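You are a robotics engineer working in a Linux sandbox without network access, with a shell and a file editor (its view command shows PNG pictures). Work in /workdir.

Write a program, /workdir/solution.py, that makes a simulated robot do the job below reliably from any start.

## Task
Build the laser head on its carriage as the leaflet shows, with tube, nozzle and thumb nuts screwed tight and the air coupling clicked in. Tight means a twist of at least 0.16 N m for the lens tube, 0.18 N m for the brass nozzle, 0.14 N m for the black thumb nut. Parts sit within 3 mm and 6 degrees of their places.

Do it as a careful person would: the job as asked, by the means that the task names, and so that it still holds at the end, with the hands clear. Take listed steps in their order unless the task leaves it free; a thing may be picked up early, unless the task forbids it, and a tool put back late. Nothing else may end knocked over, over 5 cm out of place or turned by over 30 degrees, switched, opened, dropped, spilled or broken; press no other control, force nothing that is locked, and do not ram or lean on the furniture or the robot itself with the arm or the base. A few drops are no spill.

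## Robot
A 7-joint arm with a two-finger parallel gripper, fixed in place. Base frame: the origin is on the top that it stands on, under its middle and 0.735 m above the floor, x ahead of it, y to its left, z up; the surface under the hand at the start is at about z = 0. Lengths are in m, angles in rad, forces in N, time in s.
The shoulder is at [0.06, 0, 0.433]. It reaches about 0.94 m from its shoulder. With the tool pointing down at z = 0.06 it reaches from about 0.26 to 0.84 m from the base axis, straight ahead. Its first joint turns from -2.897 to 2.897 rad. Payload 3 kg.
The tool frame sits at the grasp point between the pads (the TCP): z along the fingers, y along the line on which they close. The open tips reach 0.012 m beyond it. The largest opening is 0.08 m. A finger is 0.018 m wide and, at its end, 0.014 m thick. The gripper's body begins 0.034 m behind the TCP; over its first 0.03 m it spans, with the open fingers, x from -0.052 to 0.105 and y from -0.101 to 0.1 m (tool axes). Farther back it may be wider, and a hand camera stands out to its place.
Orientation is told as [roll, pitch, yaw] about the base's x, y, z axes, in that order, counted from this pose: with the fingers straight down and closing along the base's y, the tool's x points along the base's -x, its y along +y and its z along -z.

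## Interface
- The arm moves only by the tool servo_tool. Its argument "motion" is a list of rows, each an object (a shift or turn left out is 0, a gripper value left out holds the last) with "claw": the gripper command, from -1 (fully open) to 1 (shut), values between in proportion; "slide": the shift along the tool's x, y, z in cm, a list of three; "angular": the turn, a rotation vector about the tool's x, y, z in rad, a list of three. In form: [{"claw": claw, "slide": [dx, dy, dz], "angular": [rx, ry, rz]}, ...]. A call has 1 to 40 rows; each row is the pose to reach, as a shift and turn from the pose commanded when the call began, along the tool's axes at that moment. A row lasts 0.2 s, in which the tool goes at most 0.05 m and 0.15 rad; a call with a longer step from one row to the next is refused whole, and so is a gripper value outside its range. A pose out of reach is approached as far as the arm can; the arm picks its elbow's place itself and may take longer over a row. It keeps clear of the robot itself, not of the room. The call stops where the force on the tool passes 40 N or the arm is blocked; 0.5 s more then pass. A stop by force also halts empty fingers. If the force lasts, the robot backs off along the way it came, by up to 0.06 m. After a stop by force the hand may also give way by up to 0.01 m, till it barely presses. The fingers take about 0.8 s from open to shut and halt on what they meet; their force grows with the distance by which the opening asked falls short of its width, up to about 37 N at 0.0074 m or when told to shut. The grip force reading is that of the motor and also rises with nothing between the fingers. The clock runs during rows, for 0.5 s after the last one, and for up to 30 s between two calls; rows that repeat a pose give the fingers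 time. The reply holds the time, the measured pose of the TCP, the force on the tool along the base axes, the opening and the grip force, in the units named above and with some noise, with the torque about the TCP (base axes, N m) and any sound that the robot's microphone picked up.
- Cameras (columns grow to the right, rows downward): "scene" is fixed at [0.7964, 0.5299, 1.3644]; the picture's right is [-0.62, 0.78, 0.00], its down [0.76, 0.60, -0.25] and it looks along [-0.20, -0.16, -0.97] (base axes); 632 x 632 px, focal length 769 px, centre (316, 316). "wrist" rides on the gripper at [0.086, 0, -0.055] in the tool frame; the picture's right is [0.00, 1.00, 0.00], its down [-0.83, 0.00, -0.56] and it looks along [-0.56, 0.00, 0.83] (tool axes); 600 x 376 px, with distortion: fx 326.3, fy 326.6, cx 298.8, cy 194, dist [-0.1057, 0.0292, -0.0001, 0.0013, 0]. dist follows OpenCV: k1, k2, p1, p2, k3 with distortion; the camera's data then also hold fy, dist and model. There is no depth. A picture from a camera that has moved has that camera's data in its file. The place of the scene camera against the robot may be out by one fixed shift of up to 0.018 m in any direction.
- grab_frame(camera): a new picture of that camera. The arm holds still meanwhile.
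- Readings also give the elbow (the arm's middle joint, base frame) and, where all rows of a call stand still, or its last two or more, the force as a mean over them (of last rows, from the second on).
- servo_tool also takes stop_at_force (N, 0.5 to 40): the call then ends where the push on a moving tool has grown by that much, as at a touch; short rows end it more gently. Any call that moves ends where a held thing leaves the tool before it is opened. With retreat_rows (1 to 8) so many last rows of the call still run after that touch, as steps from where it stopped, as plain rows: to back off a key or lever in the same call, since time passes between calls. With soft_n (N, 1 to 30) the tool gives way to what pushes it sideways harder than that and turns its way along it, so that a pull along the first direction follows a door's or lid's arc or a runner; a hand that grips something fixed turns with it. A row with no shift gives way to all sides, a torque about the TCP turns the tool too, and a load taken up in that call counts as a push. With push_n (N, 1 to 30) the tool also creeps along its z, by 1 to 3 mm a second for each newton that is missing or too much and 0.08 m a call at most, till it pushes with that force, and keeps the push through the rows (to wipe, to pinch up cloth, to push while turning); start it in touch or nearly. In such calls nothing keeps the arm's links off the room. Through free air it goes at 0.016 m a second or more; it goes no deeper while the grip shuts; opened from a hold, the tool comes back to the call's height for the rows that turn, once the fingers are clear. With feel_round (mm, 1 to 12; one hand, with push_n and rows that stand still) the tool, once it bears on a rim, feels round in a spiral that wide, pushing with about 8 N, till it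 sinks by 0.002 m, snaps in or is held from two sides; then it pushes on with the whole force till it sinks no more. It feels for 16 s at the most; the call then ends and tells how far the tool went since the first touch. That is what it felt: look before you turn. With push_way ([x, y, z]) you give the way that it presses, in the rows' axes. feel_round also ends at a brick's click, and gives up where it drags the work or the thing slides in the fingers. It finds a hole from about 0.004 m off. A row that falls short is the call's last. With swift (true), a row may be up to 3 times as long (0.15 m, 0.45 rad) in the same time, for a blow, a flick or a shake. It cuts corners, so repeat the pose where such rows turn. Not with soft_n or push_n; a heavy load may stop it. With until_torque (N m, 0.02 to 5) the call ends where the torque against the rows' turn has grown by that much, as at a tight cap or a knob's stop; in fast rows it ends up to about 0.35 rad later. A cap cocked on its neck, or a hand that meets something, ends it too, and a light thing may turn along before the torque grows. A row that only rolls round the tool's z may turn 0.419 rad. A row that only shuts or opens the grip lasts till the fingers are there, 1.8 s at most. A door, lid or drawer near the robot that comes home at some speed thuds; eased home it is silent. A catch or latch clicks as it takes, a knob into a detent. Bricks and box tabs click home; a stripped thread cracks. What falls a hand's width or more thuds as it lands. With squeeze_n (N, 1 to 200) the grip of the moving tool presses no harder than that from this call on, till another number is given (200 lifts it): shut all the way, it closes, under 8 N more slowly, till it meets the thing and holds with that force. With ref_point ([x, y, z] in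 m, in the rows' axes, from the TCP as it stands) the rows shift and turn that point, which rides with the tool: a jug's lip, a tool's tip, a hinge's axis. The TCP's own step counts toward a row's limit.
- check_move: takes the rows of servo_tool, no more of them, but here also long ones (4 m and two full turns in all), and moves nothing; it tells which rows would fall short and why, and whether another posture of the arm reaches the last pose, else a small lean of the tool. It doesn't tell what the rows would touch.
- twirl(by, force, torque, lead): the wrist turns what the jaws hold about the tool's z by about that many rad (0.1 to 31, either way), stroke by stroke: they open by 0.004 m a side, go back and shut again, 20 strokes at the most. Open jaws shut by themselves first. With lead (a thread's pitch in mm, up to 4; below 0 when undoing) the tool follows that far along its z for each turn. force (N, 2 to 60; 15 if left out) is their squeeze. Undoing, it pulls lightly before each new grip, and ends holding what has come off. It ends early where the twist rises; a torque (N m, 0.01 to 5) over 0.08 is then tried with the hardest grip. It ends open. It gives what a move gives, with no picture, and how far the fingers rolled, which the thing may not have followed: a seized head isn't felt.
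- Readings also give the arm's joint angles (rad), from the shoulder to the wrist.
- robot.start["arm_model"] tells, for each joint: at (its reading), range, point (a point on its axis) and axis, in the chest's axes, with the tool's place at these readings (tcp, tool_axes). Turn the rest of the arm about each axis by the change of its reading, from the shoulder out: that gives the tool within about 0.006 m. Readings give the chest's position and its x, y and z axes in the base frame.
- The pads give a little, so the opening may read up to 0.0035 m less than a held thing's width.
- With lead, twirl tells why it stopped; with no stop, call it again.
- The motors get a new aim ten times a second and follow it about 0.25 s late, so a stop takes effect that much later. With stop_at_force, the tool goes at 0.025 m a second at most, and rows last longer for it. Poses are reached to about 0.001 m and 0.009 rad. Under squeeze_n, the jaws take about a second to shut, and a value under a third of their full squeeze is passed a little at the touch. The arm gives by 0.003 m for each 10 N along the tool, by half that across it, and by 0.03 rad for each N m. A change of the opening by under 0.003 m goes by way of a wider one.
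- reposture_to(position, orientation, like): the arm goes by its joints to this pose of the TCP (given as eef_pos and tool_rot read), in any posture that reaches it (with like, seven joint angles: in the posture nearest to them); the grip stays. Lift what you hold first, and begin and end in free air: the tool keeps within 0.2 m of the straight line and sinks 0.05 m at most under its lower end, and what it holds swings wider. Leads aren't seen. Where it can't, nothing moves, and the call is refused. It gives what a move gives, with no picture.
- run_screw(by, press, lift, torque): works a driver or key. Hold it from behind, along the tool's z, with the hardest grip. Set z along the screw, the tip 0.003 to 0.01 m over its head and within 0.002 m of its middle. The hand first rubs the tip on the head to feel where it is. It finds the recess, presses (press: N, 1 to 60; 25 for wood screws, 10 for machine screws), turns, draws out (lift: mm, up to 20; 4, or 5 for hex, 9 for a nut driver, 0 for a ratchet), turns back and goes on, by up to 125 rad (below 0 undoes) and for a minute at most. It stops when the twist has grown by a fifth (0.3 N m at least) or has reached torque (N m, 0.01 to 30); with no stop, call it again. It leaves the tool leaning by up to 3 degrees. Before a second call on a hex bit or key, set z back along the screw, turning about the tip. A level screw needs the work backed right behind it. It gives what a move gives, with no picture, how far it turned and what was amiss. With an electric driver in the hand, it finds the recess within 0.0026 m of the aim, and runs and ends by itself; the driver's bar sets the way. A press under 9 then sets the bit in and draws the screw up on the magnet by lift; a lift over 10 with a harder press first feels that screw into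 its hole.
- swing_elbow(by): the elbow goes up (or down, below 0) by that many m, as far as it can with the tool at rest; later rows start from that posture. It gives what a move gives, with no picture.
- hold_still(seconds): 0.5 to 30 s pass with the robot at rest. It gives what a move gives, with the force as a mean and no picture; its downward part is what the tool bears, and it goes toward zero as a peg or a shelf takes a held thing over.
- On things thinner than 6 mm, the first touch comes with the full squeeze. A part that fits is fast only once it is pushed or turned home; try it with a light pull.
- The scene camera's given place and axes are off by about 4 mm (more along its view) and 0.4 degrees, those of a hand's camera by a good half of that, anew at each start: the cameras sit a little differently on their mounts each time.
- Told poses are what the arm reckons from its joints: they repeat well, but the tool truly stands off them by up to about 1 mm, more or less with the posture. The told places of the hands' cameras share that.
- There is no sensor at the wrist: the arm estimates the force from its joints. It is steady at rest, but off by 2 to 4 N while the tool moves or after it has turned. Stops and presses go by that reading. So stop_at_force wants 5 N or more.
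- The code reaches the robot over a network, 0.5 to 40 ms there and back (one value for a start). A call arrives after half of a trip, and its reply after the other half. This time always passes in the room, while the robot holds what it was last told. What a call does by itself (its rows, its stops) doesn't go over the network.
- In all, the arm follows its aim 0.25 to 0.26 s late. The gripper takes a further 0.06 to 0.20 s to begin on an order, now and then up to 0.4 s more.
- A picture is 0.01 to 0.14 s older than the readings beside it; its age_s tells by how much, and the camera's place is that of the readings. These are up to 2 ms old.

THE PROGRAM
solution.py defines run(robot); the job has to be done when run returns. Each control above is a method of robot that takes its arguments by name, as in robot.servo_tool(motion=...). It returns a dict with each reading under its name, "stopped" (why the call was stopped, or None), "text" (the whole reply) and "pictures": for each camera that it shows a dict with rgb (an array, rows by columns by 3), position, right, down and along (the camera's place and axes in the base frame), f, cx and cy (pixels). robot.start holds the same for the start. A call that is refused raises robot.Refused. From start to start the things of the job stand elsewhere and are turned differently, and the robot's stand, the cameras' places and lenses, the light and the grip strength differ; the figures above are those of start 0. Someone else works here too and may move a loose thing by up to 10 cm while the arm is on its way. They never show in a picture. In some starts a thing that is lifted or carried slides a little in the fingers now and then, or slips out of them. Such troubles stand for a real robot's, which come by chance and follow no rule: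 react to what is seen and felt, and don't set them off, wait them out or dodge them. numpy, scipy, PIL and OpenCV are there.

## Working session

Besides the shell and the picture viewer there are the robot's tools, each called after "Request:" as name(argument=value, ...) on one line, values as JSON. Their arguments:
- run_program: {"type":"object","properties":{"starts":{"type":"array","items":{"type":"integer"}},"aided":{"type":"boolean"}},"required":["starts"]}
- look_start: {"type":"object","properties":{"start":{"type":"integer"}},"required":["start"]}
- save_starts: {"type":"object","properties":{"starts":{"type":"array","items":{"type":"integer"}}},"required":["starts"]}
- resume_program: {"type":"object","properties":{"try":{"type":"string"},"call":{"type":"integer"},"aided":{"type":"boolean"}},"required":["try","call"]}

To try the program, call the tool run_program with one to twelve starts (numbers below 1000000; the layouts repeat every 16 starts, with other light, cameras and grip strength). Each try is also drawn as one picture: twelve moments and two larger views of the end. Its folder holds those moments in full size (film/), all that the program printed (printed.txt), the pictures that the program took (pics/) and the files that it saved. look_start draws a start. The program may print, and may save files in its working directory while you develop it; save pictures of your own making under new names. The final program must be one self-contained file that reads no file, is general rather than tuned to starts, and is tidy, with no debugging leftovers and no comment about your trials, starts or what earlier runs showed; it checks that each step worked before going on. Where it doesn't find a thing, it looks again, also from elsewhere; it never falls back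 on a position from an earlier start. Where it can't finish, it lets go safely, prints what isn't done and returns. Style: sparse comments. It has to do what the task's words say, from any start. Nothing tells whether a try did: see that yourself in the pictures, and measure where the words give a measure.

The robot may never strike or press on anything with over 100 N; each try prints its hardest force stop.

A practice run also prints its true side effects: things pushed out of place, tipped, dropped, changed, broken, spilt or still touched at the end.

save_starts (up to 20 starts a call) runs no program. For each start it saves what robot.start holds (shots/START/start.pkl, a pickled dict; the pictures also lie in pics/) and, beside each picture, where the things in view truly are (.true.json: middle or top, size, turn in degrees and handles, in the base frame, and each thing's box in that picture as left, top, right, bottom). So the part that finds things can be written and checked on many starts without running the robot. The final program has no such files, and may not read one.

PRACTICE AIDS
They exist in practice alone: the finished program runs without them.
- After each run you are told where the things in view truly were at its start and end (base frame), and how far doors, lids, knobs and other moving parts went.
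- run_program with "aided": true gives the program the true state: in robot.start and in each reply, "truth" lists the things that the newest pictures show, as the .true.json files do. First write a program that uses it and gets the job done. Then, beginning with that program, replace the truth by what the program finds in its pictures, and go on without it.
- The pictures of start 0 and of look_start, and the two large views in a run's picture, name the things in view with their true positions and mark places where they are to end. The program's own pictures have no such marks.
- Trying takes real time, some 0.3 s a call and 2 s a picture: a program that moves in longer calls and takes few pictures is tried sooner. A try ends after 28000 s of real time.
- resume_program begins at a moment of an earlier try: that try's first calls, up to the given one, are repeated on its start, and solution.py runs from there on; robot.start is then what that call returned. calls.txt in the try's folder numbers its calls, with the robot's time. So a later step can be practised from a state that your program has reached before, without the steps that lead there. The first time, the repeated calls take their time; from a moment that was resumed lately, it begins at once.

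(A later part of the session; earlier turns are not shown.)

```bash
cd /workdir && cat src/80_hand.py
```

```text
# ---------------------------------------------------------------- picking up and putting down

# For each kind: the TCP's height over the foot of an upright part, and the stretch of it that the pads can hold.
GRIPS = {"spacer": (13.7, 0, 10), "wheel": (13.7, 3, 8.5), "nut": (14.5, 4, 13), "pointer": (32, 0, 34),
         "coupling": (27, 10.5, 24), "slide": (33, 0, 36), "tube": (30, 4, 28), "lens": (19, 0, 15),
         "ring": (13.7, 0, 8.5), "nozzle": (14.5, 0, 15)}
SQUEEZE, STAND_OFF, LEAST_ROOM = 30, 0.055, 0.0012
# The tool's tilts at picking up and at putting down that tip a part over by about a quarter turn.
TIPPINGS = [(0.9, -0.62), (0.85, -0.54), (0.78, -0.46)]
# `then` is the tilt at which to put the part down if it cannot go to its place as it is, `rest` how it rests then.
Grip = namedtuple("Grip", "pose width opening then rest")


class Dropped(Trouble):
    """The part is no longer in the fingers."""


def headroom(tilt):
    """How high the TCP has to be for the hand to clear a level surface."""
    return max(hang(FINGER, tilt) + 0.0015, hang(HAND_BODY, tilt) + 0.004)


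def hang(points, tilt):
    """How far under the TCP these points of the tool's frame reach."""
    return -(points @ Pose(np.zeros(3), 0, tilt).axes[2]).min()


def width_across(part, way):
    if part.kind == "slide":
        return 0.012 if abs(part.axes[:, 0] @ way) > 0.7 else 0.030
    return 2 * part.shape.radius


def hull_points(part):
    if part.kind == "slide":
        points = box_points((-0.006, -0.015, 0), (0.006, 0.015, part.shape.height), 0.008)
    else:
        points = np.vstack([circle((0, 0, z * MM), r * MM, 12)[0]
                            for z0, z1, r0, r1, _ in part.shape.bands for z, r in ((z0, r0), (z1, r1))])
    return part.foot + points @ part.axes.T


def resting(part, rest):
    """The part as it comes to rest on the bench when it is let go."""
    axis = part.axes[:, 2]
    level = {"upright": UP, "inverted": -UP, "lying": unit(axis * (1, 1, 0))}[rest]
    axes = turn(unit(np.cross(axis, level)) * np.arccos(np.clip(axis @ level, -1, 1))) @ part.axes
    part = part.moved(part.middle, axes, rest)
    return part.moved(part.middle - hull_points(part)[:, 2].min() * UP, axes)


def pad_place(part, yaw, tilt, then):
    """Where the pads hold much of the part and the hand clears the bench, now and at the later tilt; or None."""
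    hull, axes = hull_points(part), Pose(part.middle, yaw, tilt).axes
    line = part.foot + np.outer(np.arange(*GRIPS[part.kind][1:], 0.5) * MM, part.axes[:, 2])
    lowest, needed, best = at_height(part.middle, hull[:, 2].min() + headroom(tilt)), headroom(then), (0, None)
    for along, rise in np.mgrid[-0.02:0.0201:0.001, 0:0.0161:0.002].reshape(2, -1).T:
        tcp = lowest + along * heading(yaw) + rise * UP
        x, _, z = ((line - tcp) @ axes).T
        held = 0.5 * MM * np.sum((np.abs(x) < 0.0085) & (z < TIP - 0.0005) & (z > -0.006))
        fall = max(0, needed - hang((hull - tcp) @ axes, then))
        if held > 0.0045 and fall < 0.005:
            best = max(best, (min(held, 0.014) - fall - 0.02 * abs(along) + 0.002, (along, tcp[2])), key=lambda b: b[0])
    return best[1]


def grip_choices(part):
    """Sets of gripping poses, each with its `then` and `rest`: first those that bring the part nearer to upright."""
    def poses(tilt, then, step=12):
        if part.rest == "lying":
            yaws = bearing(part.axes[:, 2]) + np.array([0, np.pi] if tilt == then else [0.0])
        elif part.kind == "slide":
            yaws = bearing(part.axes[:, 0]) + np.arange(4) * np.pi / 2
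        else:
            yaws = np.radians(np.arange(0, 360, step))
        if part.rest == "upright":
            return [Pose(part.foot + max(GRIPS[part.kind][0] * MM, headroom(tilt)) * UP, yaw, tilt) for yaw in yaws]
        places = [pad_place(part, yaw, tilt, then) for yaw in yaws[:4]]
        return [Pose(at_height(part.middle, place[1]) + place[0] * heading(yaw), yaw, tilt)
                for yaw, place in zip(yaws, cycle(places)) if place]

    if part.rest != "upright":
        for tilts in TIPPINGS:
            for tilt, then in (tilts, tilts[::-1]) if part.rest == "inverted" else (tilts,):
                if found := poses(tilt, then):
                    yield found, then, "upright" if part.rest == "lying" else "lying"
            if part.rest == "lying" and found:
                break
    for tilt in (0.0, 0.2, -0.2, 0.35, -0.35, 0.5, -0.5, 0.62, -0.62, 0.72, 0.82):
        if found := poses(tilt, tilt):
            yield found, None, part.rest
    if part.rest == "upright":
        close = [pose for tilt in np.arange(-0.6, 0.83, 0.03) if abs(tilt) > 0.1 for pose in poses(tilt, tilt, 3)]
        yield [pose.shifted(0.007 * np.sin(pose.tilt) * heading(pose.yaw)) for pose in close], None, part.rest


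class Hand(Cell):
    """Handles the parts. `held` is the one in the fingers, in the tool's frame."""

    def __init__(self, robot):
        super().__init__(robot)
        self.held, self.held_opening, self.failed = None, 0.0, []

    def locate(self, kind):
        """The part of this kind that is surest on the map; the bench is searched if there is none."""
        def known():
            parts = [part for part in self.parts if part.kind == kind]
            return max(parts, key=lambda part: min(part.votes, 0.6) - 0.2 * apart(part.middle, near), default=None)

        near = self.arm.tcp * (1, 1, 0)
        for distance in (0.22, 0.3, 0.16):
            views = self.sweep(near, distance, [])
            while not known() and (view := next(views, None)):
                self.note(view)
            if known():
                return known()
            self.fallen = True
        raise Trouble(f"no {kind} was found")

    def best_grip(self, part, poses, then, rest):
        """Of the poses, the one that is in reach, clear of other things, and shows the part on the way in."""
        arm, best = self.arm, (-np.inf, None)
        poses = list(compress(poses, self.room(poses, 0, part, NO_LOAD) > LEAST_ROOM))
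        if not poses:
            return None
        ready = [pose.back(STAND_OFF) for pose in poses]
        good = self.reachable(ready, poses) & (self.room(ready, 0.05, part, NO_LOAD) > LEAST_ROOM)
        seen = self.in_sight(carried(ready, CAMERA_AT[None])[:, 0], part.middle, part)
        for pose, in_view in zip(compress(poses, good), seen[good]):
            width = width_across(part, pose.axes[:, 1])
            for play in (0.012, 0.006):
                way_in = [pose.back(d) for d in (0, 0.012, 0.025, 0.04)]
                room = self.room(way_in, width + play, part, NO_LOAD).min()
                merit = 200 * min(room, 0.008) + 60 * play + 2 * in_view - 8 * width
                merit -= arm.effort(pose) + self.later_strain(part, pose)
                merit -= sum(apart(pose.p, other.p) < 0.01 and abs(wrap(pose.yaw - other.yaw)) < 0.6
                             for other in self.failed)
                if room > LEAST_ROOM and merit > best[0]:
                    best = (merit, Grip(pose, width, width + play, pose.tilt if then is None else then, rest))
        return best[1]

    def later_strain(self, part, pose):
        """What this grip asks of the wrist at the part's place, where the slide goes in only one way round."""
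        if part.kind != "slide" or part.rest != "upright":
            return 0.0
        yaw = pose.yaw + self.ground.yaw - bearing(part.axes[:, 0])
        return 2 * self.arm.kin.strain(Pose(self.ground.spot(SLOT, 0), yaw))

    def choose_grip(self, part):
        for choice in grip_choices(part):
            if grip := self.best_grip(part, *choice):
                return grip
        raise Trouble(f"the {part.kind} cannot be gripped where it is")

    def pick(self, kind):
        """Closes the fingers on a part of this kind, after a last look at it from near; returns the grip."""
        arm = self.arm
        for _ in range(10):
            part = self.locate(kind)
            grip = self.choose_grip(part)
            self.travel(grip.pose.back(STAND_OFF), grip.opening)
            seen = [other for other in self.note(arm.look()) if other.kind == kind and other.trust > 0.65
                    and other.rest == part.rest and apart(other.middle, part.middle) < 0.012]
            if not seen:
                self.failed.append(grip.pose)
                part.votes -= 0.3
                continue
            part, planned = seen[0], grip
            grip = self.choose_grip(part)
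            if abs(wrap(grip.pose.yaw - planned.pose.yaw)) + abs(grip.pose.tilt - planned.pose.tilt) > 0.3:
                continue
            if grip.opening != planned.opening:
                arm.jaws(grip.opening)
            if arm.move(grip.pose.back(0.04), 0.01) and self.close_on(part, grip.pose, grip.width):
                return grip
            self.failed.append(grip.pose)
            arm.jaws(grip.opening)
            arm.move(grip.pose.back(STAND_OFF))
        raise Trouble(f"the {kind} could not be picked up")

    def close_on(self, part, pose, width):
        """Goes in to the pose and grips; True if the fingers are then on something of that width."""
        arm = self.arm
        if arm.feel(pose, 8, 0.005):
            return False
        arm.jaws(0, squeeze_n=SQUEEZE)
        if not -0.006 < arm.opening - width < 0.0015:
            return False
        self.take(part)
        return True

    def take(self, part):
        """Notes how the part sits in the fingers, which have squared it to the pads."""
        arm, axes = self.arm, self.arm.axes.T @ part.axes
        lengthwise, closing = unit(axes[:, 2] * (1, 0, 1)), np.array([0, 1.0, 0])
        across = max((closing, -closing, np.cross(closing, lengthwise), np.cross(lengthwise, closing)),
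                     key=lambda way: way @ axes[:, 0])
        middle = (part.middle - arm.tcp) @ arm.axes * (1, 0, 1)
        self.hold(part.moved(middle, np.c_[across, np.cross(lengthwise, across), lengthwise]))
        self.held_opening = arm.opening
        self.forget(part)

    def hold(self, part):
        self.held, self.load = part, hull_points(part) if part else NO_LOAD

    def held_at(self, pose):
        return self.held.moved(pose.p + pose.axes @ self.held.middle, pose.axes @ self.held.axes)

    def held_now(self):
        return self.held_at(Frame(self.arm.tcp, self.arm.axes))

    def check_fingers(self):
        arm = self.arm
        if arm.opening < self.held_opening - 0.005 or arm.state["grasp_force"] < 3:
            kind, self.fallen = self.held.kind, True
            self.hold(None)
            raise Dropped(f"the {kind} left the fingers")

    def carry(self, goal):
        try:
            self.travel(goal)
        finally:
            self.check_fingers()

    @property
    def upright_tilt(self):
        """The tool's tilt at which the held part stands upright."""
        axis = self.held.axes[:, 2]
        tilt = float(np.arctan2(axis[0], -axis[2]))
        return tilt if abs(tilt) > 0.03 else 0.0

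    def holding_at(self, foot, yaw):
        """The tool's pose that has the held part upright with its foot at that place."""
        pose = Pose(foot, yaw, self.upright_tilt)
        return pose.shifted(-pose.axes @ self.held.foot)

    def measure_hold(self):
        """How far the part lies along the pads from where it is thought to be, and how well it shows."""
        view, part, axes = self.arm.look(), self.held_now(), self.arm.axes
        before = part.middle
        part.fit([view], [(*0.002 * axes[:, 0], 0, 0, 0), (*0.0005 * axes[:, 1], 0, 0, 0)], (6, 4, 3, 2, 2))
        return (part.middle - before) @ axes, part.share

    def free_place(self, tilt, rest):
        """A near pose for putting the held part on bare bench, where it can then be gripped in the best way."""
        arm, height = self.arm, max(hang(self.load, tilt), headroom(tilt))
        x, y = np.meshgrid(np.arange(-0.45, 0.46, 0.03), np.arange(-0.39, 0.1, 0.03))
        spots = self.ground.origin + np.c_[x.ravel(), y.ravel(), 0 * x.ravel()] @ self.ground.frame.T
        reach = np.linalg.norm((spots - arm.kin.shoulder)[:, :2], axis=1)
        bare = self.bench.at(spots[:, None] + circle((0, 0, 0), 0.05, 8)[0]).min(1) > 0.6
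        clear = gap(spots[:, None] + 0.01 * UP, self.solids())
        good = bare & (reach > 0.34) & (reach < 0.72) & (clear > 0.04)
        cost = np.linalg.norm(spots - arm.tcp, axis=1) - 4 * np.minimum(clear, 0.08)
        opening = self.held_opening + 0.016
        for spot in spots[good][np.argsort(cost[good])][:25]:
            poses = [Pose(spot + height * UP, arm.pose.yaw + by, tilt) for by in np.radians(np.arange(0, 360, 20))]
            poses.sort(key=arm.effort)
            above = [pose.shifted(OVER_PARTS * UP) for pose in poses]
            behind = [pose.back(STAND_OFF) for pose in poses]
            fits = self.reachable(poses, above, behind, slack=0.12)
            fits &= self.room(poses, opening) > min(0.02, height + 0.0035 - headroom(tilt))
            fits &= self.room(behind, opening) > 0.015
            for pose in list(compress(poses, fits))[::2]:
                part = resting(self.held_at(pose), rest)
                if self.best_grip(part, *next(grip_choices(part))):
                    return pose
        raise Trouble("there is no free place on the bench")

    def put_down(self, tilt, rest):
        """Sets the held part on the bench with the tool at that tilt, and draws back."""
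        arm, goal = self.arm, self.free_place(tilt, rest)
        self.carry(goal.shifted(0.015 * UP))
        arm.feel(goal.at(at_height(goal.p, max(goal.p[2] - 0.002, headroom(tilt)))))
        part = resting(self.held_now(), rest)
        part.votes, part.grain, self.fallen = 0.5, 0.002, True
        self.let_go(0.014)
        arm.move(arm.pose.back(STAND_OFF))
        self.sightings.append(part)

    def let_go(self, play):
        self.arm.jaws(self.held_opening + play)
        self.hold(None)

    def fetch(self, kind):
        """Ends holding a part of this kind upright, from straight above."""
        for _ in range(8):
            grip = self.pick(kind)
            if self.upright_tilt == 0:
                return
            self.put_down(grip.then, grip.rest)
        raise Trouble(f"the {kind} could not be gripped from above")
```

```bash
cd /workdir && cat src/90_job.py
```

```text
# ---------------------------------------------------------------- the job

# Heights of the part's foot: `entry` where it meets its place, `start` where a push or a turn has to take over,
# `seat` where it ends. `torque` is the twist for a thread; at the opening `span` the fingertips meet the part's top.
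Step = namedtuple("Step", "name kind xy entry start seat torque span")
SIDES = (("left", STUDS[0]), ("right", STUDS[1]))
STEPS = [Step(f"{side} spacer", "spacer", xy, 0.066, 0.034, 0.034, 0, 0.0115) for side, xy in SIDES]
STEPS += [Step(f"{side} wheel", "wheel", xy, 0.066, 0.044, 0.044, 0, 0.014) for side, xy in SIDES]
STEPS += [Step(f"{side} thumb nut", "nut", xy, 0.066, 0.062, 0.0555, 0.22, 0.014) for side, xy in SIDES]
STEPS += [Step("air coupling", "coupling", AIR_HOLE, 0.060, 0.055, 0.050, 0, 0.002),
          Step("pointer", "pointer", POINTER_HOLE, 0.060, 0.042, 0.042, 0, 0.002),
          Step("mirror slide", "slide", SLOT, 0.060, 0.042, 0.042, 0, 0.002),
          Step("lens tube", "tube", BOSS, 0.068, 0.064, 0.060, 0.24, 0.012),
          Step("lens", "lens", BOSS, 0.096, 0.090, 0.090, 0, 0.004),
          Step("seal ring", "ring", BOSS, 0.105, 0.096, 0.096, 0, 0.02),
          Step("nozzle", "nozzle", BOSS, 0.105, 0.0935, 0.0895, 0.26, 0.001)]
PITCH = 1.0


class Job(Hand):
    def __init__(self, robot):
        super().__init__(robot)
        self.felt_errors = [0.0006]

    def part_at(self, step, foot):
        return Part(step.kind, self.ground.spot(step.xy, foot + SHAPES[step.kind].height / 2), self.ground.frame)

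    def roomiest(self, poses, opening):
        room = np.minimum(self.room(poses, opening, load=NO_LOAD), 0.008)
        effort = np.array([self.arm.effort(pose) for pose in poses])
        return poses[np.argmax(200 * room - effort - 10 * ~self.reachable(poses, slack=0.15))]

    def insert(self, step):
        """Lowers the held part into its place as far as it goes without a push or a turn."""
        arm, ground = self.arm, self.ground
        yaws = ground.yaw + np.radians(np.arange(0, 360, 10))
        if step.kind == "slide":
            yaws = [ground.yaw - bearing(TOOL_DOWN @ self.held.axes[:, 0])]
        poses = [self.holding_at(ground.spot(step.xy, step.start), yaw) for yaw in yaws]
        yaw = self.roomiest(poses, self.held_opening + 0.008).yaw

        def at(z):
            return self.holding_at(ground.spot(step.xy, z), yaw)

        self.carry(at(step.entry + 0.016))
        shift, share = self.measure_hold()
        if share > 0.35 and np.abs(shift).max() < 0.002:
            self.hold(self.held.moved(self.held.middle + shift, self.held.axes))
        arm.feel(at(step.entry + 0.005), 5, 0.004) or arm.feel(at(step.start - 0.003))
        for _ in range(3):
            self.check_fingers()
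            before = self.held_now().foot[2]
            if before < step.start + 0.0013:
                return
            captive = "held from two sides" in arm.press(6, 4, feel_round=4)
            if self.held_now().foot[2] > before - 0.0015:
                break
        self.check_fingers()
        if not captive:
            arm.move(arm.pose.shifted((step.entry + 0.016 - step.start) * UP), 0.01)
            raise Trouble(f"the {step.name} did not go in")

    def screw(self, step):
        """Turns the part down its thread; True if it came tight."""
        arm, left = self.arm, 2 * np.pi * ((step.start - step.seat) / MM / PITCH + 4)
        self.hold(None)
        for _ in range(6):
            reply = arm.call("twirl", by=31, force=15, torque=step.torque, lead=PITCH)
            arm.resync()
            left -= reply["fingers rolled"]
            if "rose to the torque" in reply["text"]:
                return True
            if left < 0 or "hold nothing" in reply["text"]:
                break
        return False

    def click(self):
        """Pushes the coupling home; True if it then stands a light pull."""
        arm = self.arm
        for force in (15, 22):
            arm.press(force, 10)
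            home = arm.pose
            if arm.feel(home.shifted(0.008 * UP), 6, 0.001) and arm.tcp[2] < home.p[2] + 0.004:
                return True
        return False

    def fasten(self, step):
        """Makes the inserted part fast if it has to be, and lets go; True if that worked."""
        if step.torque:
            return self.screw(step)
        fast = step.kind != "coupling" or self.click()
        self.let_go(0.008)
        return fast

    def feel_foot(self, step):
        """The height of the foot of what stands in the place, by a light touch on its top; None if nothing does."""
        arm, height = self.arm, SHAPES[step.kind].height + TIP

        def at(z):
            return arm.pose.at(self.ground.spot(step.xy, z + height))

        arm.move(arm.pose.at(at_height(arm.tcp, max(at(step.entry + 0.004).p[2], arm.tcp[2]))), 0.015)
        arm.jaws(step.span)
        arm.move(at(step.entry + 0.004), 0.005)
        touched = arm.feel(at(step.seat + 0.005), 5, 0.004) or arm.feel(at(step.seat - 0.004))
        foot = arm.tcp[2] - height
        arm.move(at(step.entry + 0.008), 0.015)
        return foot if touched else None

    def take_back(self, step, foot):
        """Takes a part that does not sit right out of its place again."""
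        arm, part = self.arm, self.part_at(step, foot)
        pose = self.roomiest(next(grip_choices(part))[0], 2 * part.shape.radius + 0.008)
        width = width_across(part, pose.axes[:, 1])
        above = pose.shifted((step.entry - foot + part.shape.height + 0.004) * UP)
        self.travel(above, width + 0.008)
        if not self.close_on(part, pose, width):
            arm.jaws(width + 0.008)
            arm.move(above, 0.01)
            raise Trouble(f"the {step.name} could not be taken back")
        for _ in range(3):
            if not arm.feel(arm.pose.at(above.p), 8):
                return self.check_fingers()
            if step.torque:
                arm.call("twirl", by=-31, force=20, lead=-PITCH)
                arm.resync()
                arm.jaws(0, squeeze_n=SQUEEZE)
        self.let_go(0.008)
        raise Trouble(f"the {step.name} is stuck")

    def install(self, step):
        """Fits one part, and tries again from wherever a failure has left it."""
        place, self.fallen, self.failed = self.ground.spot(step.xy, 0), False, []
        placed, fast, trouble = False, step.start == step.seat, None
        for _ in range(9):
            try:
                if placed:
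                    foot = self.feel_foot(step)
                    if foot is not None and fast and abs(foot - step.seat - np.median(self.felt_errors)) < 0.0019:
                        self.felt_errors.append(foot - step.seat)
                        return self.ground.fitted.append(self.part_at(step, step.seat))
                    trouble, self.fallen = Trouble(f"the {step.name} does not sit right"), True
                    if foot is not None:
                        self.take_back(step, foot)
                    placed = False
                if self.held:
                    self.put_down(np.clip(self.upright_tilt, -0.62, 0.9), "upright")
                self.fetch(step.kind)
                self.insert(step)
                placed, fast = True, self.fasten(step)
            except Dropped as dropped:
                placed, trouble = apart(self.arm.tcp, place) < 0.015, dropped
            except Trouble as other:
                trouble = other
        raise trouble

    def withdraw(self):
        """Leaves the hand empty and well above the work."""
        arm = self.arm
        if self.held:
            try:
                self.put_down(np.clip(self.upright_tilt, -0.62, 0.9), "upright")
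            except Trouble:
                pass
        arm.feel(arm.pose.at(at_height(arm.tcp, max(arm.tcp[2], 0.24))), 10, 0.005)


def run(robot):
    job, left = Job(robot), list(STEPS)
    try:
        job.survey([step.kind for step in STEPS])
        while left:
            job.install(left[0])
            left.pop(0)
    except Trouble as trouble:
        print(f"Stopped: {trouble}. Not fitted: {', '.join(step.name for step in left)}.")
    job.withdraw()
```

```bash
cd /workdir && cat src/40_parts.py src/45_find.py
```

```text
# ---------------------------------------------------------------- the parts

RED, BLUE, BRASS, WHITE, BLACK, STEEL = range(1, 7)


class Shape:
    """A part's body, standing on its foot; sizes are given in mm."""
    radius = height = 0.0
    symmetric = False

    def material(self, points):
        raise NotImplementedError

    def trace(self, starts, ways, first, last):
        """The first material on each ray, or 0."""
        found = self.material(starts[..., None, :] + np.arange(first, last, 0.7 * MM)[:, None] * ways[..., None, :])
        return np.take_along_axis(found, (found > 0).argmax(-1)[..., None], -1)[..., 0]

    def visible(self, points, tangents, eye):
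        free = self.trace(points, unit(eye - points), 1.6 * MM, np.hypot(2 * self.radius, self.height)) == 0
        return points[free], tangents[free]


class Turned(Shape):
    """Bands (z0, z1, r0, r1, material) round an axis, later ones over earlier ones, and the edges (z, r) that show."""
    CELL = 0.25

    def __init__(self, bands, edges, symmetric=False):
        self.radius = max(max(band[2:4]) for band in bands) * MM
        self.height = max(band[1] for band in bands) * MM
        self.bands = [band for band in bands if band[4] and band[1] - band[0] > 2]
        self.edges, self.symmetric = edges, symmetric
        z, r = np.mgrid[-0.5:self.height / MM / self.CELL + 1, 0.5:self.radius / MM / self.CELL + 1] * self.CELL
        self.table = np.zeros(z.shape, np.uint8)
        for z0, z1, r0, r1, material in bands:
            self.table[(z > z0) & (z < z1) & (r < r0 + (r1 - r0) * (z - z0) / (z1 - z0))] = material

    def material(self, points):
        rows = np.clip(points[..., 2] / (self.CELL * MM) + 1, 0, len(self.table) - 1).astype(int)
        columns = np.minimum(np.hypot(points[..., 0], points[..., 1]) / (self.CELL * MM), self.table.shape[1] - 1)
        return self.table[rows, columns.astype(int)]

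    def outline(self, eye):
        pieces = [circle((0, 0, z * MM), r * MM, int(12 + 3 * r)) for z, r in self.edges]
        for z0, z1, r0, r1, material in self.bands:
            cosine = (r0 + (r1 - r0) * (eye[2] / MM - z0) / (z1 - z0)) * MM / max(np.hypot(*eye[:2]), 1e-6)
            if abs(cosine) < 0.97:
                for side in (-1, 1):
                    out = heading(bearing(eye) + side * np.arccos(cosine))
                    pieces.append(along_edges([(r0 * out + z0 * UP) * MM, (r1 * out + z1 * UP) * MM], 0.002, False))
        return self.visible(*(np.vstack(z) for z in zip(*pieces)), eye)


class Slide(Shape):
    """The mirror slide; its arrow points along x."""
    radius, height = 16 * MM, 36 * MM
    CORNERS = np.array([[6, -15, 0], [6, 15, 0], [0, 15, 0], [-6, 9, 0], [-6, -15, 0]]) * MM
    ARROW = np.array([[4.7, -2, 36], [-3.3, 4, 36], [-3.3, -8, 36]]) * MM

    def material(self, points):
        x, y, z = np.moveaxis(points / MM, -1, 0)
        inside = (np.abs(x) < 6) & (np.abs(y) < 15) & (y - x < 15) & (z > 0) & (z < 36)
        arrow = (z > 35) & (x > -3.3) & (np.abs(y + 2) < 0.75 * (4.7 - x))
        mirror = (x > 5) & (np.hypot(y, z - 12) < 8)
        return inside * np.where(arrow, WHITE, np.where(mirror, BRASS, BLUE))

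    def outline(self, eye):
        top = self.CORNERS + self.height * UP
        pieces = [along_edges(corners, 0.002) for corners in (self.CORNERS, top, self.ARROW)]
        pieces += [along_edges(ends, 0.003, False) for ends in zip(self.CORNERS, top)]
        return self.visible(*(np.vstack(z) for z in zip(*pieces)), eye)


SHAPES = {
    "spacer": Turned([(0, 10, 8, 8, STEEL), (0.8, 9.2, 5, 5, BLACK), (0, 10, 4.4, 4.4, 0)],
                     [(0.6, 7.95), (9.8, 7.9), (0.4, 4.4), (9.6, 4.4)], True),
    "wheel": Turned([(0, 3.2, 12.5, 15, WHITE), (3.2, 8.3, 15, 15, WHITE), (8.3, 11.5, 15, 12.5, WHITE),
                     (0, 11.5, 7.7, 7.7, STEEL), (0.8, 10.7, 5, 5, BLACK), (0, 11.5, 4.4, 4.4, 0)],
                    [(3.2, 14.9), (8.3, 14.9), (0, 7.7), (11.5, 7.7), (0.2, 4.8), (11.3, 4.8)], True),
    "nut": Turned([(0, 4, 7, 7, BLACK), (3.8, 13, 12, 12, BLACK), (0, 13, 3.7, 3.7, 0)], [(3.8, 11.8), (13, 11.85)]),
    "pointer": Turned([(0, 34, 6, 6, BRASS), (33, 34, 4, 4, RED)], [(0.9, 5.9), (33.9, 6), (34, 4)]),
    "coupling": Turned([(0, 10.5, 4, 4, STEEL), (10.5, 21, 7.5, 7.5, STEEL), (21, 29, 7, 7, BLUE), (26, 29, 3, 3, 0)],
                       [(0.8, 3.9), (10.8, 7.4), (21, 7.2), (28.8, 6.9), (29, 3)]),
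    "slide": Slide(),
    "tube": Turned([(0, 8, 14.6, 14.6, BLACK), (8, 28, 15, 15, BLACK), (28, 36, 13.8, 13.8, STEEL),
                    (27, 35.2, 11.5, 11.5, BLACK), (0, 36, 8.5, 8.5, 0), (24, 36, 10.5, 10.5, 0)],
                   [(0.3, 14.8), (34.8, 13.7), (36, 10.3)]),
    "lens": Turned([(0, 5.3, 10, 10, BRASS), (5.3, 15, 8.1, 8.1, BRASS), (12, 15, 7, 7, 0)],
                   [(0, 10), (5.3, 10), (14.6, 8)]),
    "ring": Turned([(0, 8.5, 12.4, 12.4, RED), (0, 8.5, 9, 9, 0)],
                   [(0.4, 12.35), (8.3, 12.35), (0.4, 9.1), (8.1, 9.1)], True),
    "nozzle": Turned([(0, 15, 17.5, 17.5, BRASS), (15, 41, 17, 2.8, BRASS), (0, 14, 14, 14, 0)],
                     [(0, 17.5), (15, 17.6), (40.8, 2.9)]),
}


class Part:
    """A part at some place; `axes` are those of its shape, `middle` lies half way up it.

    Of a sighting, `likeness` and `share` tell how well colours and edges agree, `ends` how clearly its two ends
    were told apart, `grain` the size of a pixel, and `votes` how well all views back it.
    """

    def __init__(self, kind, middle, axes, rest="upright"):
        self.kind, self.shape, self.middle, self.axes, self.rest = kind, SHAPES[kind], middle, axes, rest
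        self.likeness = self.share = self.votes = self.ends = 0.0
        self.grain = 1.0

    @property
    def foot(self):
        return self.middle - self.axes[:, 2] * self.shape.height / 2

    def moved(self, middle, axes, rest=None):
        part = Part(self.kind, middle, axes, rest or self.rest)
        part.ends = self.ends
        return part

    def solid(self):
        if self.kind == "slide":
            return Box(self.foot, self.axes, (-0.006, -0.015, 0), (0.006, 0.015, self.shape.height))
        return Cylinder(self.foot, self.shape.radius, self.shape.height, self.axes[:, 2])

    def fit(self, views, freedoms, reaches, hidden=None):
        """Moves the part onto its edges; each freedom is a likely shift and turn about its middle."""
        middle, axes, freedoms = self.middle, self.axes, np.array(freedoms, float)

        def place(x, view):
            change = x @ freedoms
            self.middle, self.axes = middle + change[:3], turn(change[3:]) @ axes
            return self.foot, self.axes

        def outline(x, view):
            foot, frame = place(x, view)
            points, tangents = self.shape.outline((view.eye - foot) @ frame)
            shown = ~hidden(foot + points @ frame.T, view.eye) if hidden else slice(None)
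            return points[shown], tangents[shown]

        _, shares = fit_edges(views, outline, place, np.zeros(len(freedoms)), np.ones(len(freedoms)), reaches)
        self.share = float(np.mean([share * min(1, self.shown(view, hidden) / 0.8)
                                    for share, view in zip(shares, views)]))
        return self

    def outline(self, eye, scale=1.0):
        points = self.foot + self.shape.outline((eye - self.foot) @ self.axes)[0] @ self.axes.T
        return self.middle + scale * (points - self.middle)

    def shown(self, view, hidden=None):
        """How much of its outline the view can show."""
        points = self.outline(view.eye)
        return float(np.mean(view.shows(view.project(points)) & (~hidden(points, view.eye) if hidden else True)))

    @property
    def trust(self):
        return self.share + 0.5 * self.likeness - 100 * self.grain

    def follow(self, earlier):
        """Takes over what an earlier sighting of the same thing knew."""
        self.votes = earlier.votes = min(earlier.votes + max(self.votes, 0), 1.5)
        if self.axes[:, 2] @ earlier.axes[:, 2] < 0 and self.ends < earlier.ends + 0.01:
            self.axes = turn_z(np.pi) @ self.axes
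        self.ends = max(self.ends, earlier.ends)

    def settle(self, views, reaches, hidden=None):
        """Fits the part as it rests on a level surface."""
        freedoms = [(0.004, 0, 0, 0, 0, 0), (0, 0.004, 0, 0, 0, 0)]
        if self.kind == "slide" or self.rest == "lying":
            freedoms.append((0, 0, 0, 0, 0, 0.2))
        if self.kind != "slide" and self.rest == "lying":
            freedoms.append((0, 0, 0, *0.03 * unit(np.cross(UP, self.axes[:, 2]))))
        return self.fit(views, freedoms, reaches, hidden)


def resting_poses(kind):
    """The ways in which a part can rest: a name, its axes, the height of its middle, and the yaws that differ."""
    shape, quarter = SHAPES[kind], np.pi / 2
    around = np.radians(np.arange(0, 360, 20))
    standing = around if kind == "slide" else [0.0]
    poses = [("upright", np.eye(3), shape.height / 2, standing)]
    if not shape.symmetric:
        poses.append(("inverted", turn((0, np.pi, 0)), shape.height / 2, standing))
    if kind == "slide":
        poses += [("lying", turn((0, s * quarter, 0)), 0.006, around) for s in (-1, 1)]
        poses += [("lying", turn((s * quarter, 0, 0)), 0.015, around) for s in (-1, 1)]
    else:
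        poses.append(("lying", turn((0, quarter, 0)), shape.radius, around[:9] if shape.symmetric else around))
    return poses


# How much a pixel's look speaks for a material, against its being background.
#                     green shade  red  blue  brass white grey  dark  teal
SPEAKS_FOR = np.array([[0.5, 0.3, -0.5, -0.5, -0.5, -0.3, -0.2, -0.6, 0.1],
                       [-2.0, -2.0, 2.0, -2.0, -0.7, -1.0, -1.5, -1.0, -2.0],
                       [-2.0, -1.2, -2.0, 2.0, -2.0, -0.8, -0.8, -0.5, 0.2],
                       [-2.0, -1.0, -0.3, -2.0, 2.0, -0.5, -0.8, -0.8, -2.0],
                       [-2.0, -2.0, -2.0, -2.0, -1.5, 1.6, 0.6, -2.0, -2.0],
                       [-2.0, -0.6, -2.0, -1.5, -1.2, -1.0, 0.2, 1.8, -1.0],
                       [-0.5, 0.3, -2.0, -1.5, -1.2, 0.8, 1.0, 0.3, -0.5]], np.float32)
CUES = [((2,), ("ring", "pointer")), ((3,), ("slide", "coupling")), ((4,), ("pointer", "lens", "nozzle", "slide")),
        ((5,), ("wheel", "spacer")), ((6, 7), ("nut", "tube", "spacer", "coupling", "wheel"))]


def ramp(value, low, high):
    return np.clip((value - low) / (high - low), 0, 1)


def looks(view):
    """Sorts the pixels, softly, into the looks of SPEAKS_FOR."""
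    red, blue, light = np.moveaxis(tints(view.light) - bench_tint(view), -1, 0)
    bench = ((np.hypot(red, blue) < 0.3) & (view.clear > 0)).astype(np.float32)
    light = light - cv2.blur(light * bench, (91, 91)) / (cv2.blur(bench, (91, 91)) + 0.01)
    tests = {2: ramp(red + np.minimum(blue, 0), 0.9, 1.5), 3: ramp(blue, 0.75, 1.15) * ramp(-red, -0.5, 0),
             4: ramp(red - 2 * blue, 0.7, 1.5) * ramp(-blue, 0.05, 0.35), 8: ramp(blue - red, 0.6, 1.0),
             7: ramp(-light, 1.5, 2.5)}
    neutral = ramp(red + 0.5 * blue, 0.25, 0.55)
    tests.update({5: neutral * ramp(light, -0.1, 0.5), 6: neutral, 1: ramp(-light, 0.3, 0.9), 0: 1.0})
    layers, left = np.zeros(red.shape + (9,), np.float32), view.clear.astype(np.float32)
    for index, test in tests.items():
        layers[..., index] = left * test
        left = left - layers[..., index]
    return layers


def sight_axes(slope):
    """Right, up and toward the eye, for an eye that lies along x at this elevation."""
    return np.array([[0, 1, 0], [-np.sin(slope), 0, np.cos(slope)], [np.cos(slope), 0, np.sin(slope)]])


@lru_cache(maxsize=30000)
def template(kind, pose, yaw, slope, distance, cell):
    """Masks of the part's materials, and of its surroundings, as the eye sees them."""
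    shape, sight = SHAPES[kind], sight_axes(slope)
    axes, size = turn_z(yaw) @ resting_poses(kind)[pose][1], np.hypot(shape.radius, shape.height / 2)
    count = int((1.1 * size + 0.003) / cell) + 1
    steps = np.arange(-count, count + 1) * cell
    plane = steps[None, :, None] * sight[0] + steps[:, None, None] * sight[1]
    ways = unit(plane - distance * sight[2]) @ axes
    labels = shape.trace(plane @ axes + shape.height / 2 * UP, ways, -size, size)
    around = ndimage.binary_dilation(labels > 0, np.ones((3, 3)), max(1, round(0.003 / cell))) & (labels == 0)
    masks = [(0, around)] + [(m, labels == m) for m in np.unique(labels) if m]
    return [(m, mask.astype(np.float32)) for m, mask in masks]


def cue_spots(view, layers):
    """Places where some material stands out, with the kinds of part that have it."""
    def grid(low, high, step):
        x, y = np.meshgrid(np.arange(low[0], high[0], step), np.arange(low[1], high[1], step))
        points = np.stack([x, y, np.full_like(x, 0.012)], -1)
        pixels = view.project(points)
        return points, pixels, view.shows(pixels) & (view.pixel_size(points) < 0.0021)

    points, _, known = grid((-0.3, -1.0), (1.1, 1.0), 0.02)
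    if not known.any():
        return
    points, pixels, known = grid(points[known].min(0) - 0.03, points[known].max(0) + 0.03, 0.002)
    for indices, kinds in CUES:
        level = sample(cv2.GaussianBlur(layers[..., indices].sum(-1), (0, 0), 0.8), pixels) * known
        stands_out = np.maximum(*(cv2.GaussianBlur(level, (0, 0), s) - cv2.GaussianBlur(level, (0, 0), 3 * s)
                                  for s in (1.6, 4.0)))
        peaks = (stands_out > 0.13) & (stands_out >= cv2.dilate(stands_out, np.ones((9, 9)))) & known
        for point in points[peaks][np.argsort(-stands_out[peaks])]:
            yield point, kinds


def match_kind(view, support, spot, kind, ground, fallen):
    """This kind of part round the spot: for each way of resting the best match, with its weight of evidence."""
    shape, to_eye = SHAPES[kind], view.eye - spot
    azimuth, distance = bearing(to_eye), np.linalg.norm(to_eye)
    slope = round(np.arcsin(to_eye[2] / distance) / 0.08) * 0.08
    sight = sight_axes(slope) @ turn_z(azimuth).T
    size = np.hypot(shape.radius, shape.height / 2)
    cell = round(max(size / 13, 0.7 * view.pixel_size(spot)) / 0.0002) * 0.0002
    steps = np.arange(-int((2 * size + 0.005) / cell), int((2 * size + 0.005) / cell) + 1) * cell
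    plane = spot + steps[None, :, None] * sight[0] + steps[:, None, None] * sight[1]
    pixels = view.project(plane)
    shown = view.shows(pixels, 0) & ~ground.hidden(plane + 0.012 * sight[2], view.eye)
    windows = [sample(layer, pixels) * shown.astype(np.float32) for layer in support]
    best, tried = {}, []
    for pose, (rest, axes, height, yaws) in enumerate(resting_poses(kind)):
        for yaw in yaws if fallen or rest != "lying" else ():
            masks = template(kind, pose, yaw, slope, 1.3 ** round(np.log(distance) / np.log(1.3)), cell)
            score = sum(cv2.matchTemplate(windows[m], mask, cv2.TM_CCORR) for m, mask in masks)
            _, top, _, (u, v) = cv2.minMaxLoc(score)
            tried.append((top * cell ** 2, turn_z(azimuth + yaw) @ axes[:, 2]))
            if top * cell ** 2 > best.get(rest, (0,))[0]:
                half = len(masks[0][1]) // 2
                middle = ground.land(view.eye, plane[v + half, u + half] - view.eye, height)
                part = Part(kind, middle, turn_z(azimuth + yaw) @ axes, rest)
                part.likeness = top / sum(mask.sum() * SPEAKS_FOR[m].max() for m, mask in masks)
                best[rest] = (top * cell ** 2, part)
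    for weight, part in best.values():
        part.ends = 1 - max((other for other, axis in tried if axis @ part.axes[:, 2] < -0.5), default=0) / weight
    return [match for match in best.values() if match[0] > 0.75 * max(other[0] for other in best.values())]


def find_parts(view, ground, fallen=False, expected=()):
    """The parts that the view shows, each with how well its colours and edges agree."""
    layers = looks(view)
    support = [np.ascontiguousarray(layer) for layer in np.moveaxis(layers @ SPEAKS_FOR.T, -1, 0)]
    spots = [(part.middle, [part.kind]) for part in expected if view.shows(view.project(part.middle))]
    spots += [(ground.land(view.eye, spot - view.eye, 0.012), kinds) for spot, kinds in cue_spots(view, layers)]
    matches, tried = [], []
    for spot, kinds in spots:
        if not ground.may_hold(spot, fallen) or ground.hidden(spot + 0.004 * UP, view.eye):
            continue
        for kind in kinds:
            if any(other == kind and apart(spot, place) < 0.6 * SHAPES[kind].radius for other, place in tried):
                continue
            tried.append((kind, spot))
            for weight, part in match_kind(view, support, spot, kind, ground, fallen):
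                if part.likeness > 0.2 and ground.may_hold(part.middle, fallen):
                    part.grain = view.pixel_size(part.middle)
                    if part.settle([view], (4, 3, 2, 2) if part.grain < MM else (2, 2), ground.hidden).trust > 0.5:
                        matches.append((weight * part.share * (1.0 if part.rest == "upright" else 0.88), part))
    parts = []
    for _, part in sorted(matches, key=lambda match: -match[0]):
        if not any(overlap(part, other, view.eye) for other in parts):
            parts.append(part)
    return parts


def overlap(part, other, eye):
    """Whether the part, seen from the eye, is only a piece of the other."""
    line = part.middle + np.outer(np.arange(-0.04, 0.04, 0.002), unit(part.middle - eye))
    return other.solid().distance(line).min() < 0.001 or collide(part, other)


def collide(part, other):
    return other.solid().distance(part.middle) < 0.6 * min(part.shape.radius, part.shape.height / 2)
```

```bash
cd /workdir && cat dev/lib.py dev/main.py dev/dbg.py dev/cl.sh dev/ed.py dev/t15.py dev/t16.py; ls runs | tail -20; ls runs/016_start12
```

```text
import glob, pickle, json, sys, time
for f in sorted(glob.glob('/workdir/src/[0-9]*.py')): exec(compile(open(f).read(),f,'exec'))
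from cam import grid, up, load
def dots(view,pts,k=3,im=None,col=(255,255,0)):
    if im is None: im=up(view.rgb,k)
    for u,v in view.project(pts):
        cv2.circle(im,(int(round(((u+0.5)*k-0.5)*16)),int(round(((v+0.5)*k-0.5)*16))),12,col,-1,cv2.LINE_AA,4)
    return im
def tapview(f,fix=None):
    g=pickle.load(open(f,'rb')); s=g['state']
    hand=(np.array(s['eef_pos']),Rotation.from_euler('xyz',s['tool_rot']).as_matrix()@TOOL_DOWN,s['opening']) if g['cam']=='wrist' else None
    v=View(g['pic'],fix,hand); v.g=g; return v
np.set_printoptions(precision=4,suppress=True,linewidth=200)
import os
NAMES={'steel spacer':'spacer','white guide wheel':'wheel','black thumb nut':'nut','red dot pointer':'pointer','air coupling':'coupling','blue mirror slide':'slide','lens tube':'tube','mounted lens':'lens','red seal ring':'ring','brass nozzle':'nozzle'}
def runviews(d):
    cal=pickle.load(open(d+'/cal.pkl','rb'))
    out=[]
    for f in sorted(glob.glob(d+'/g*.pkl')):
        v=tapview(f); v.correct(cal['fix'] if v.g['cam']=='wrist' else cal['scene_fix']); v.f=f; out.append(v)
    return cal,out
RUNS=[d for d in sorted(glob.glob('/workdir/runs/01[01]_*')) if os.path.exists(d+'/cal.pkl')]
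def crop(v,p,half=0.03,n=96):
    c=v.project(np.array(p,float)); s=half/v.pixel_size(np.array(p,float))
    M=np.array([[2*s/n,0,c[0]-s],[0,2*s/n,c[1]-s]])
    return cv2.warpAffine(v.rgb,M,(n,n),flags=cv2.INTER_CUBIC|cv2.WARP_INVERSE_MAP)
class Fake:
    class Refused(Exception): pass
    def __init__(s,start): s.start=start
def offline(d,done,pose=None,opening=0.08):
    """A Job with the map of that run, the truth as its parts and the arm at the pose."""
    cal=pickle.load(open('/workdir/'+d+'/cal.pkl','rb')); job=Job(Fake(cal['start']))
    job.bench.green=cal['green']; job.ground=Ground(np.r_[cal['ground'][0],cal['ground'][1]],job.bench); job.arm.fix=cal['fix']
    for step in STEPS[:done]: job.ground.fitted.append(job.part_at(step,step.seat))
    if pose is not None: put_arm(job,pose,opening)
    return job
def put_arm(job,pose,opening):
    q=job.arm.kin.solve([pose],0.0)[1][0]
    job.arm.state=dict(job.arm.state,eef_pos=pose.p.tolist(),tool_rot=Rotation.from_matrix(pose.axes@TOOL_DOWN).as_euler('xyz').tolist(),opening=opening); job.arm.state['joint angles']=q.tolist(); job.arm.resync()
def add_part(job,kind,x,y,yaw=0,rest='upright'):
    r=[p for p in resting_poses(kind) if p[0]==rest][0]
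    p=Part(kind,np.array([x,y,r[2]]),turn_z(yaw)@r[1],rest); p.votes=1; job.sightings.append(p); return p

def truth_of(robot,kind=None):
    N={'steel spacer':'spacer','white guide wheel':'wheel','black thumb nut':'nut','red dot pointer':'pointer','air coupling':'coupling','blue mirror slide':'slide','lens tube':'tube','mounted lens':'lens','red seal ring':'ring','brass nozzle':'nozzle'}
    return [(N[t['name']],t['centre'],t['tilt'],t['yaw']) for t in (robot.truth or []) if t['name'] in N and kind in (None,N[t['name']])]
def _wrap(cls,name,before=None,after=None):
    f=getattr(cls,name)
    def g(self,*a,**k):
        if before: before(self,*a,**k)
        try: r=f(self,*a,**k)
        except Trouble as e:
            log('  !',name,type(e).__name__,e); raise
        if after: after(self,r,*a,**k)
        return r
    setattr(cls,name,g)
def _ps(ps): return ' '.join('%s%s(%.3f %.3f t%.2f v%.2f)'%(p.kind,'' if p.rest=='upright' else '/'+p.rest,p.middle[0],p.middle[1],p.trust,p.votes) for p in ps)
def _inst(s,step): s.robot.tag=step.name; log('STEP',step.name,'call',s.robot.n)
def _save(s):
    _pk.dump(dict(fix=s.arm.fix,scene_fix=np.zeros(6),origin=s.ground.origin,frame=s.ground.frame,ground=_pk_ground(s.ground),green=s.bench.green,start={k:v for k,v in s.robot.start.items() if k not in('pictures','truth')}),open('cal.pkl','wb'))
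def _pk_ground(g): return (g.origin,g.yaw)
def _surv(s,r,*a): log('MAP',s.ground.origin,np.degrees(s.ground.yaw),s.arm.fix,s.ground.leaflet_known,_ps(s.parts)); _save(s)
_wrap(Job,'install',_inst)
_wrap(Cell,'survey',None,_surv)
_wrap(Cell,'note',None,lambda s,r,*a:log('  saw',_ps(r)))
_wrap(Cell,'travel')
_wrap(Hand,'choose_grip',None,lambda s,r,p:log('  grip',p.kind,r.pose.p,p.rest,'tw %.0f tilt %.2f open %.3f then %.2f %s'%(np.degrees(s.arm.kin.twist(r.pose)),r.pose.tilt,r.opening,r.then,r.rest)))
_wrap(Hand,'take',None,lambda s,r,p:log('TOOK',p.kind,p.middle,s.held.middle*1000,'open',s.held_opening,truth_of(s.robot,p.kind)))
def _rel(s,step):
    return ((s.held_now().foot-s.ground.spot(step.xy,0))@s.arm.axes*1000).round(1) if s.held else None
def _true_hold(s):
    p=s.held_now(); c=[t for t in truth_of(s.robot,p.kind) if np.linalg.norm(np.array(t[1])-p.middle)<0.03]
    return [(((np.array(t[1])-p.middle)@s.arm.axes*1000).round(1),t[2]) for t in c]
_wrap(Hand,'measure_hold',None,lambda s,r:(log('HOLD',s.held.kind,(r[0]*1000).round(1),round(r[1],2),'true',_true_hold(s)),_pk.dump((s.held.kind,s.held.middle,s.held.axes),open('h%04d.pkl'%s.robot.n,'wb'))))
_wrap(Job,'insert',None,lambda s,r,step:log('IN',step.name,_rel(s,step),step.start))
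_wrap(Job,'fasten',None,lambda s,r,step:log('FAST',step.name,r))
_wrap(Job,'feel_foot',None,lambda s,r,step:log('FOOT',step.name,None if r is None else round((r-step.seat)*1000,1)))
_wrap(Job,'take_back',lambda s,step,f:log('TAKEBACK',step.name,f))
_wrap(Hand,'put_down',lambda s,t,r:log('PUT',s.held.kind,t,r))
_wrap(Hand,'check_fingers'); _wrap(Hand,'pick'); _wrap(Hand,'free_place')
_run=run
def run(robot):
    t=Tap(robot)
    try: _run(t)
    finally: log('END cpu',_tm.process_time())

import pickle as _pk, time as _tm
_log=open("log.txt","w")
def log(*a): _log.write(" ".join(str(x) for x in a)+"\n"); _log.flush()
np.set_printoptions(precision=4,suppress=True,linewidth=200)
class Tap:
    """Records pictures and calls."""
    def __init__(s,r):
        s.r=r; s.start=r.start; s.Refused=r.Refused; s.n=0; s.last=r.start; s.tag=''; s.truth=r.start.get('truth')
    def __getattr__(s,name):
        f=getattr(s.r,name)
        def g(**kw):
            try: r=f(**kw)
            except s.Refused as e: log('  REFUSED',name,kw,e); raise
            s.n+=1
            if r.get('truth') is not None: s.truth=r['truth']
            if name=='grab_frame':
                pic=r['pictures'][kw['camera']]
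                _pk.dump(dict(pic=pic,cam=kw['camera'],truth=r.get('truth'),tag=s.tag,state={k:v for k,v in s.last.items() if k not in('pictures','truth')}),open(f'g{s.n:04d}.pkl','wb'))
                log(f'  #{s.n} picture',kw['camera'],s.tag)
            elif name!='check_move':
                s.last=r; l=r
                extra=[x[:400] for x in l['text'].split('\n') if not x.startswith(('time','eef_pos','tool_rot','force','ft_torque','opening','grasp_force','joint','elbow','chest','mean'))]
                log(f'  #{s.n}',name[:5],len(kw.get('motion',[])),{k:v for k,v in kw.items() if k not in('motion','position','orientation','like')} or '',l['time'],l['eef_pos'],l['tool_rot'],'F',l['force'],'o',l['opening'],l['grasp_force'],'q',np.round(l['joint angles'],1)[1:].tolist(),extra or '')
            else: log(f'  #{s.n} check',r['text'][:200])
            return r
        return g
#!/bin/bash
grep -E "^(STEP|HOLD|IN|FAST|FOOT|TAKEBACK|PUT|END|  !|  REF)" runs/$1/log.txt | cut -c1-${2:-110} | tr '\n' '|' | sed 's/|STEP/\nSTEP/g' | cut -c1-${3:-900}; echo
def sub(f,a,b):
    f='/workdir/src/'+f if '/' not in f else '/workdir/'+f
    s=open(f).read(); assert s.count(a)==1,(f,s.count(a),a); open(f,'w').write(s.replace(a,b))
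from lib import *
print(len(HAND_BODY))
def search(d,done,kind,x,y,zs,others=()):
    job=offline(d,done); put_arm(job,Pose([0.4,0,0.2],0),0.08); p=add_part(job,kind,x,y)
    for o in others: add_part(job,*o)
    r=p.shape.radius; az=job.arm.kin.azimuth(p.middle)
    for e in (0,0.004,0.008):
      for s in (0,-(0.036-r),0.036-r):
        poses=[Pose(p.foot+max(zs,headroom(t))*UP+e*np.sign(t)*heading(yaw)+s*heading(yaw+np.pi/2),yaw,t) for t in np.arange(-0.62,1.0,0.04) for yaw in np.radians(np.arange(0,360,4))]
        op=0.08 if s else 2*r+0.006
        room=job.room(poses,op,p); idx=np.argsort(-room)[:40]; ok=job.reachable([poses[i] for i in idx],slack=0.03)
        i=idx[ok.argmax()]; P=poses[i]
        b=carried([P],np.vstack([HAND_BODY,finger_points(op)])); lim=sorted((round(gap(b,[so])[0]*1000,1),k) for k,so in enumerate(job.solids(p)))[:3]
        print(kind,'e',e,'s %.3f'%s,'room %.1f'%(room[i]*1000),ok.any(),'tw %.0f tilt %.2f z %.3f'%(np.degrees(job.arm.kin.twist(P)),P.tilt,P.p[2]),lim)
search('runs/016_start12',2,'wheel',0.164,0.054,0.0137)
search('runs/016_start27',7,'pointer',0.18,-0.043,0.025)
from lib import *
ims=[]
for d in sorted(glob.glob('/workdir/runs/016_*'))+['/workdir/runs/015_start0','/workdir/runs/015_start10']:
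    cal,vs=runviews(d); got=[]
    for v in vs:
        if v.g['cam']!='wrist' or v.g['tag']!='pointer': continue
        for t in v.g['truth'] or []:
            if t['name']=='red dot pointer' and t['tilt']!=90 and t['centre'][2]<0.02:
                c=np.array(t['centre']); top=c+0.017*UP
                if v.shows(v.project(top)):
                    px=v.project(circle(top,0.0015,8)[0]); tn=(tints(v.light)-bench_tint(v)); 
                    val=np.median(sample(tn,px[None])[0],0); side=np.median(sample(tn,v.project(np.array([c+0.006*unit((v.eye-c)*(1,1,0))+z*UP for z in np.linspace(-.01,.01,9)]))[None])[0],0)
                    got.append((crop(v,c,0.025,110),t['tilt'],val,side,np.median(sample(looks(v)[...,2].copy(),px[None]))))
    for im,tl,val,side,red in got[:(6 if '17' in d else 1)]:
        im=im.copy(); cv2.putText(im,d.split('start')[1]+('i' if tl else ''),(2,12),0,0.45,(255,255,0),1); ims.append(im); print(d[-8:],tl,val.round(2),side.round(2),round(float(red),2))
while len(ims)%8: ims.append(ims[0]*0)
cv2.imwrite('/workdir/v/a.png',cv2.resize(np.vstack([np.hstack(ims[i:i+8]) for i in range(0,len(ims),8)]),None,fx=1.6,fy=1.6)[...,::-1])
015_start0
015_start10
015_start12
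015_start2
016_start12
016_start17
016_start19
016_start2
016_start20
016_start23
016_start24
016_start25
016_start27
016_start29
016_start30
016_start31
017_start12
018_start31
019_start29
020_start30
cal.pkl
calls.txt
film
film.png
g0002.pkl
g0004.pkl
g0006.pkl
g0008.pkl
g0010.pkl
g0012.pkl
g0014.pkl
g0016.pkl
g0018.pkl
g0020.pkl
g0022.pkl
g0025.pkl
g0031.pkl
g0044.pkl
g0050.pkl
g0063.pkl
g0069.pkl
h0031.pkl
h0050.pkl
h0069.pkl
log.txt
pics
printed.txt
solution.py
```

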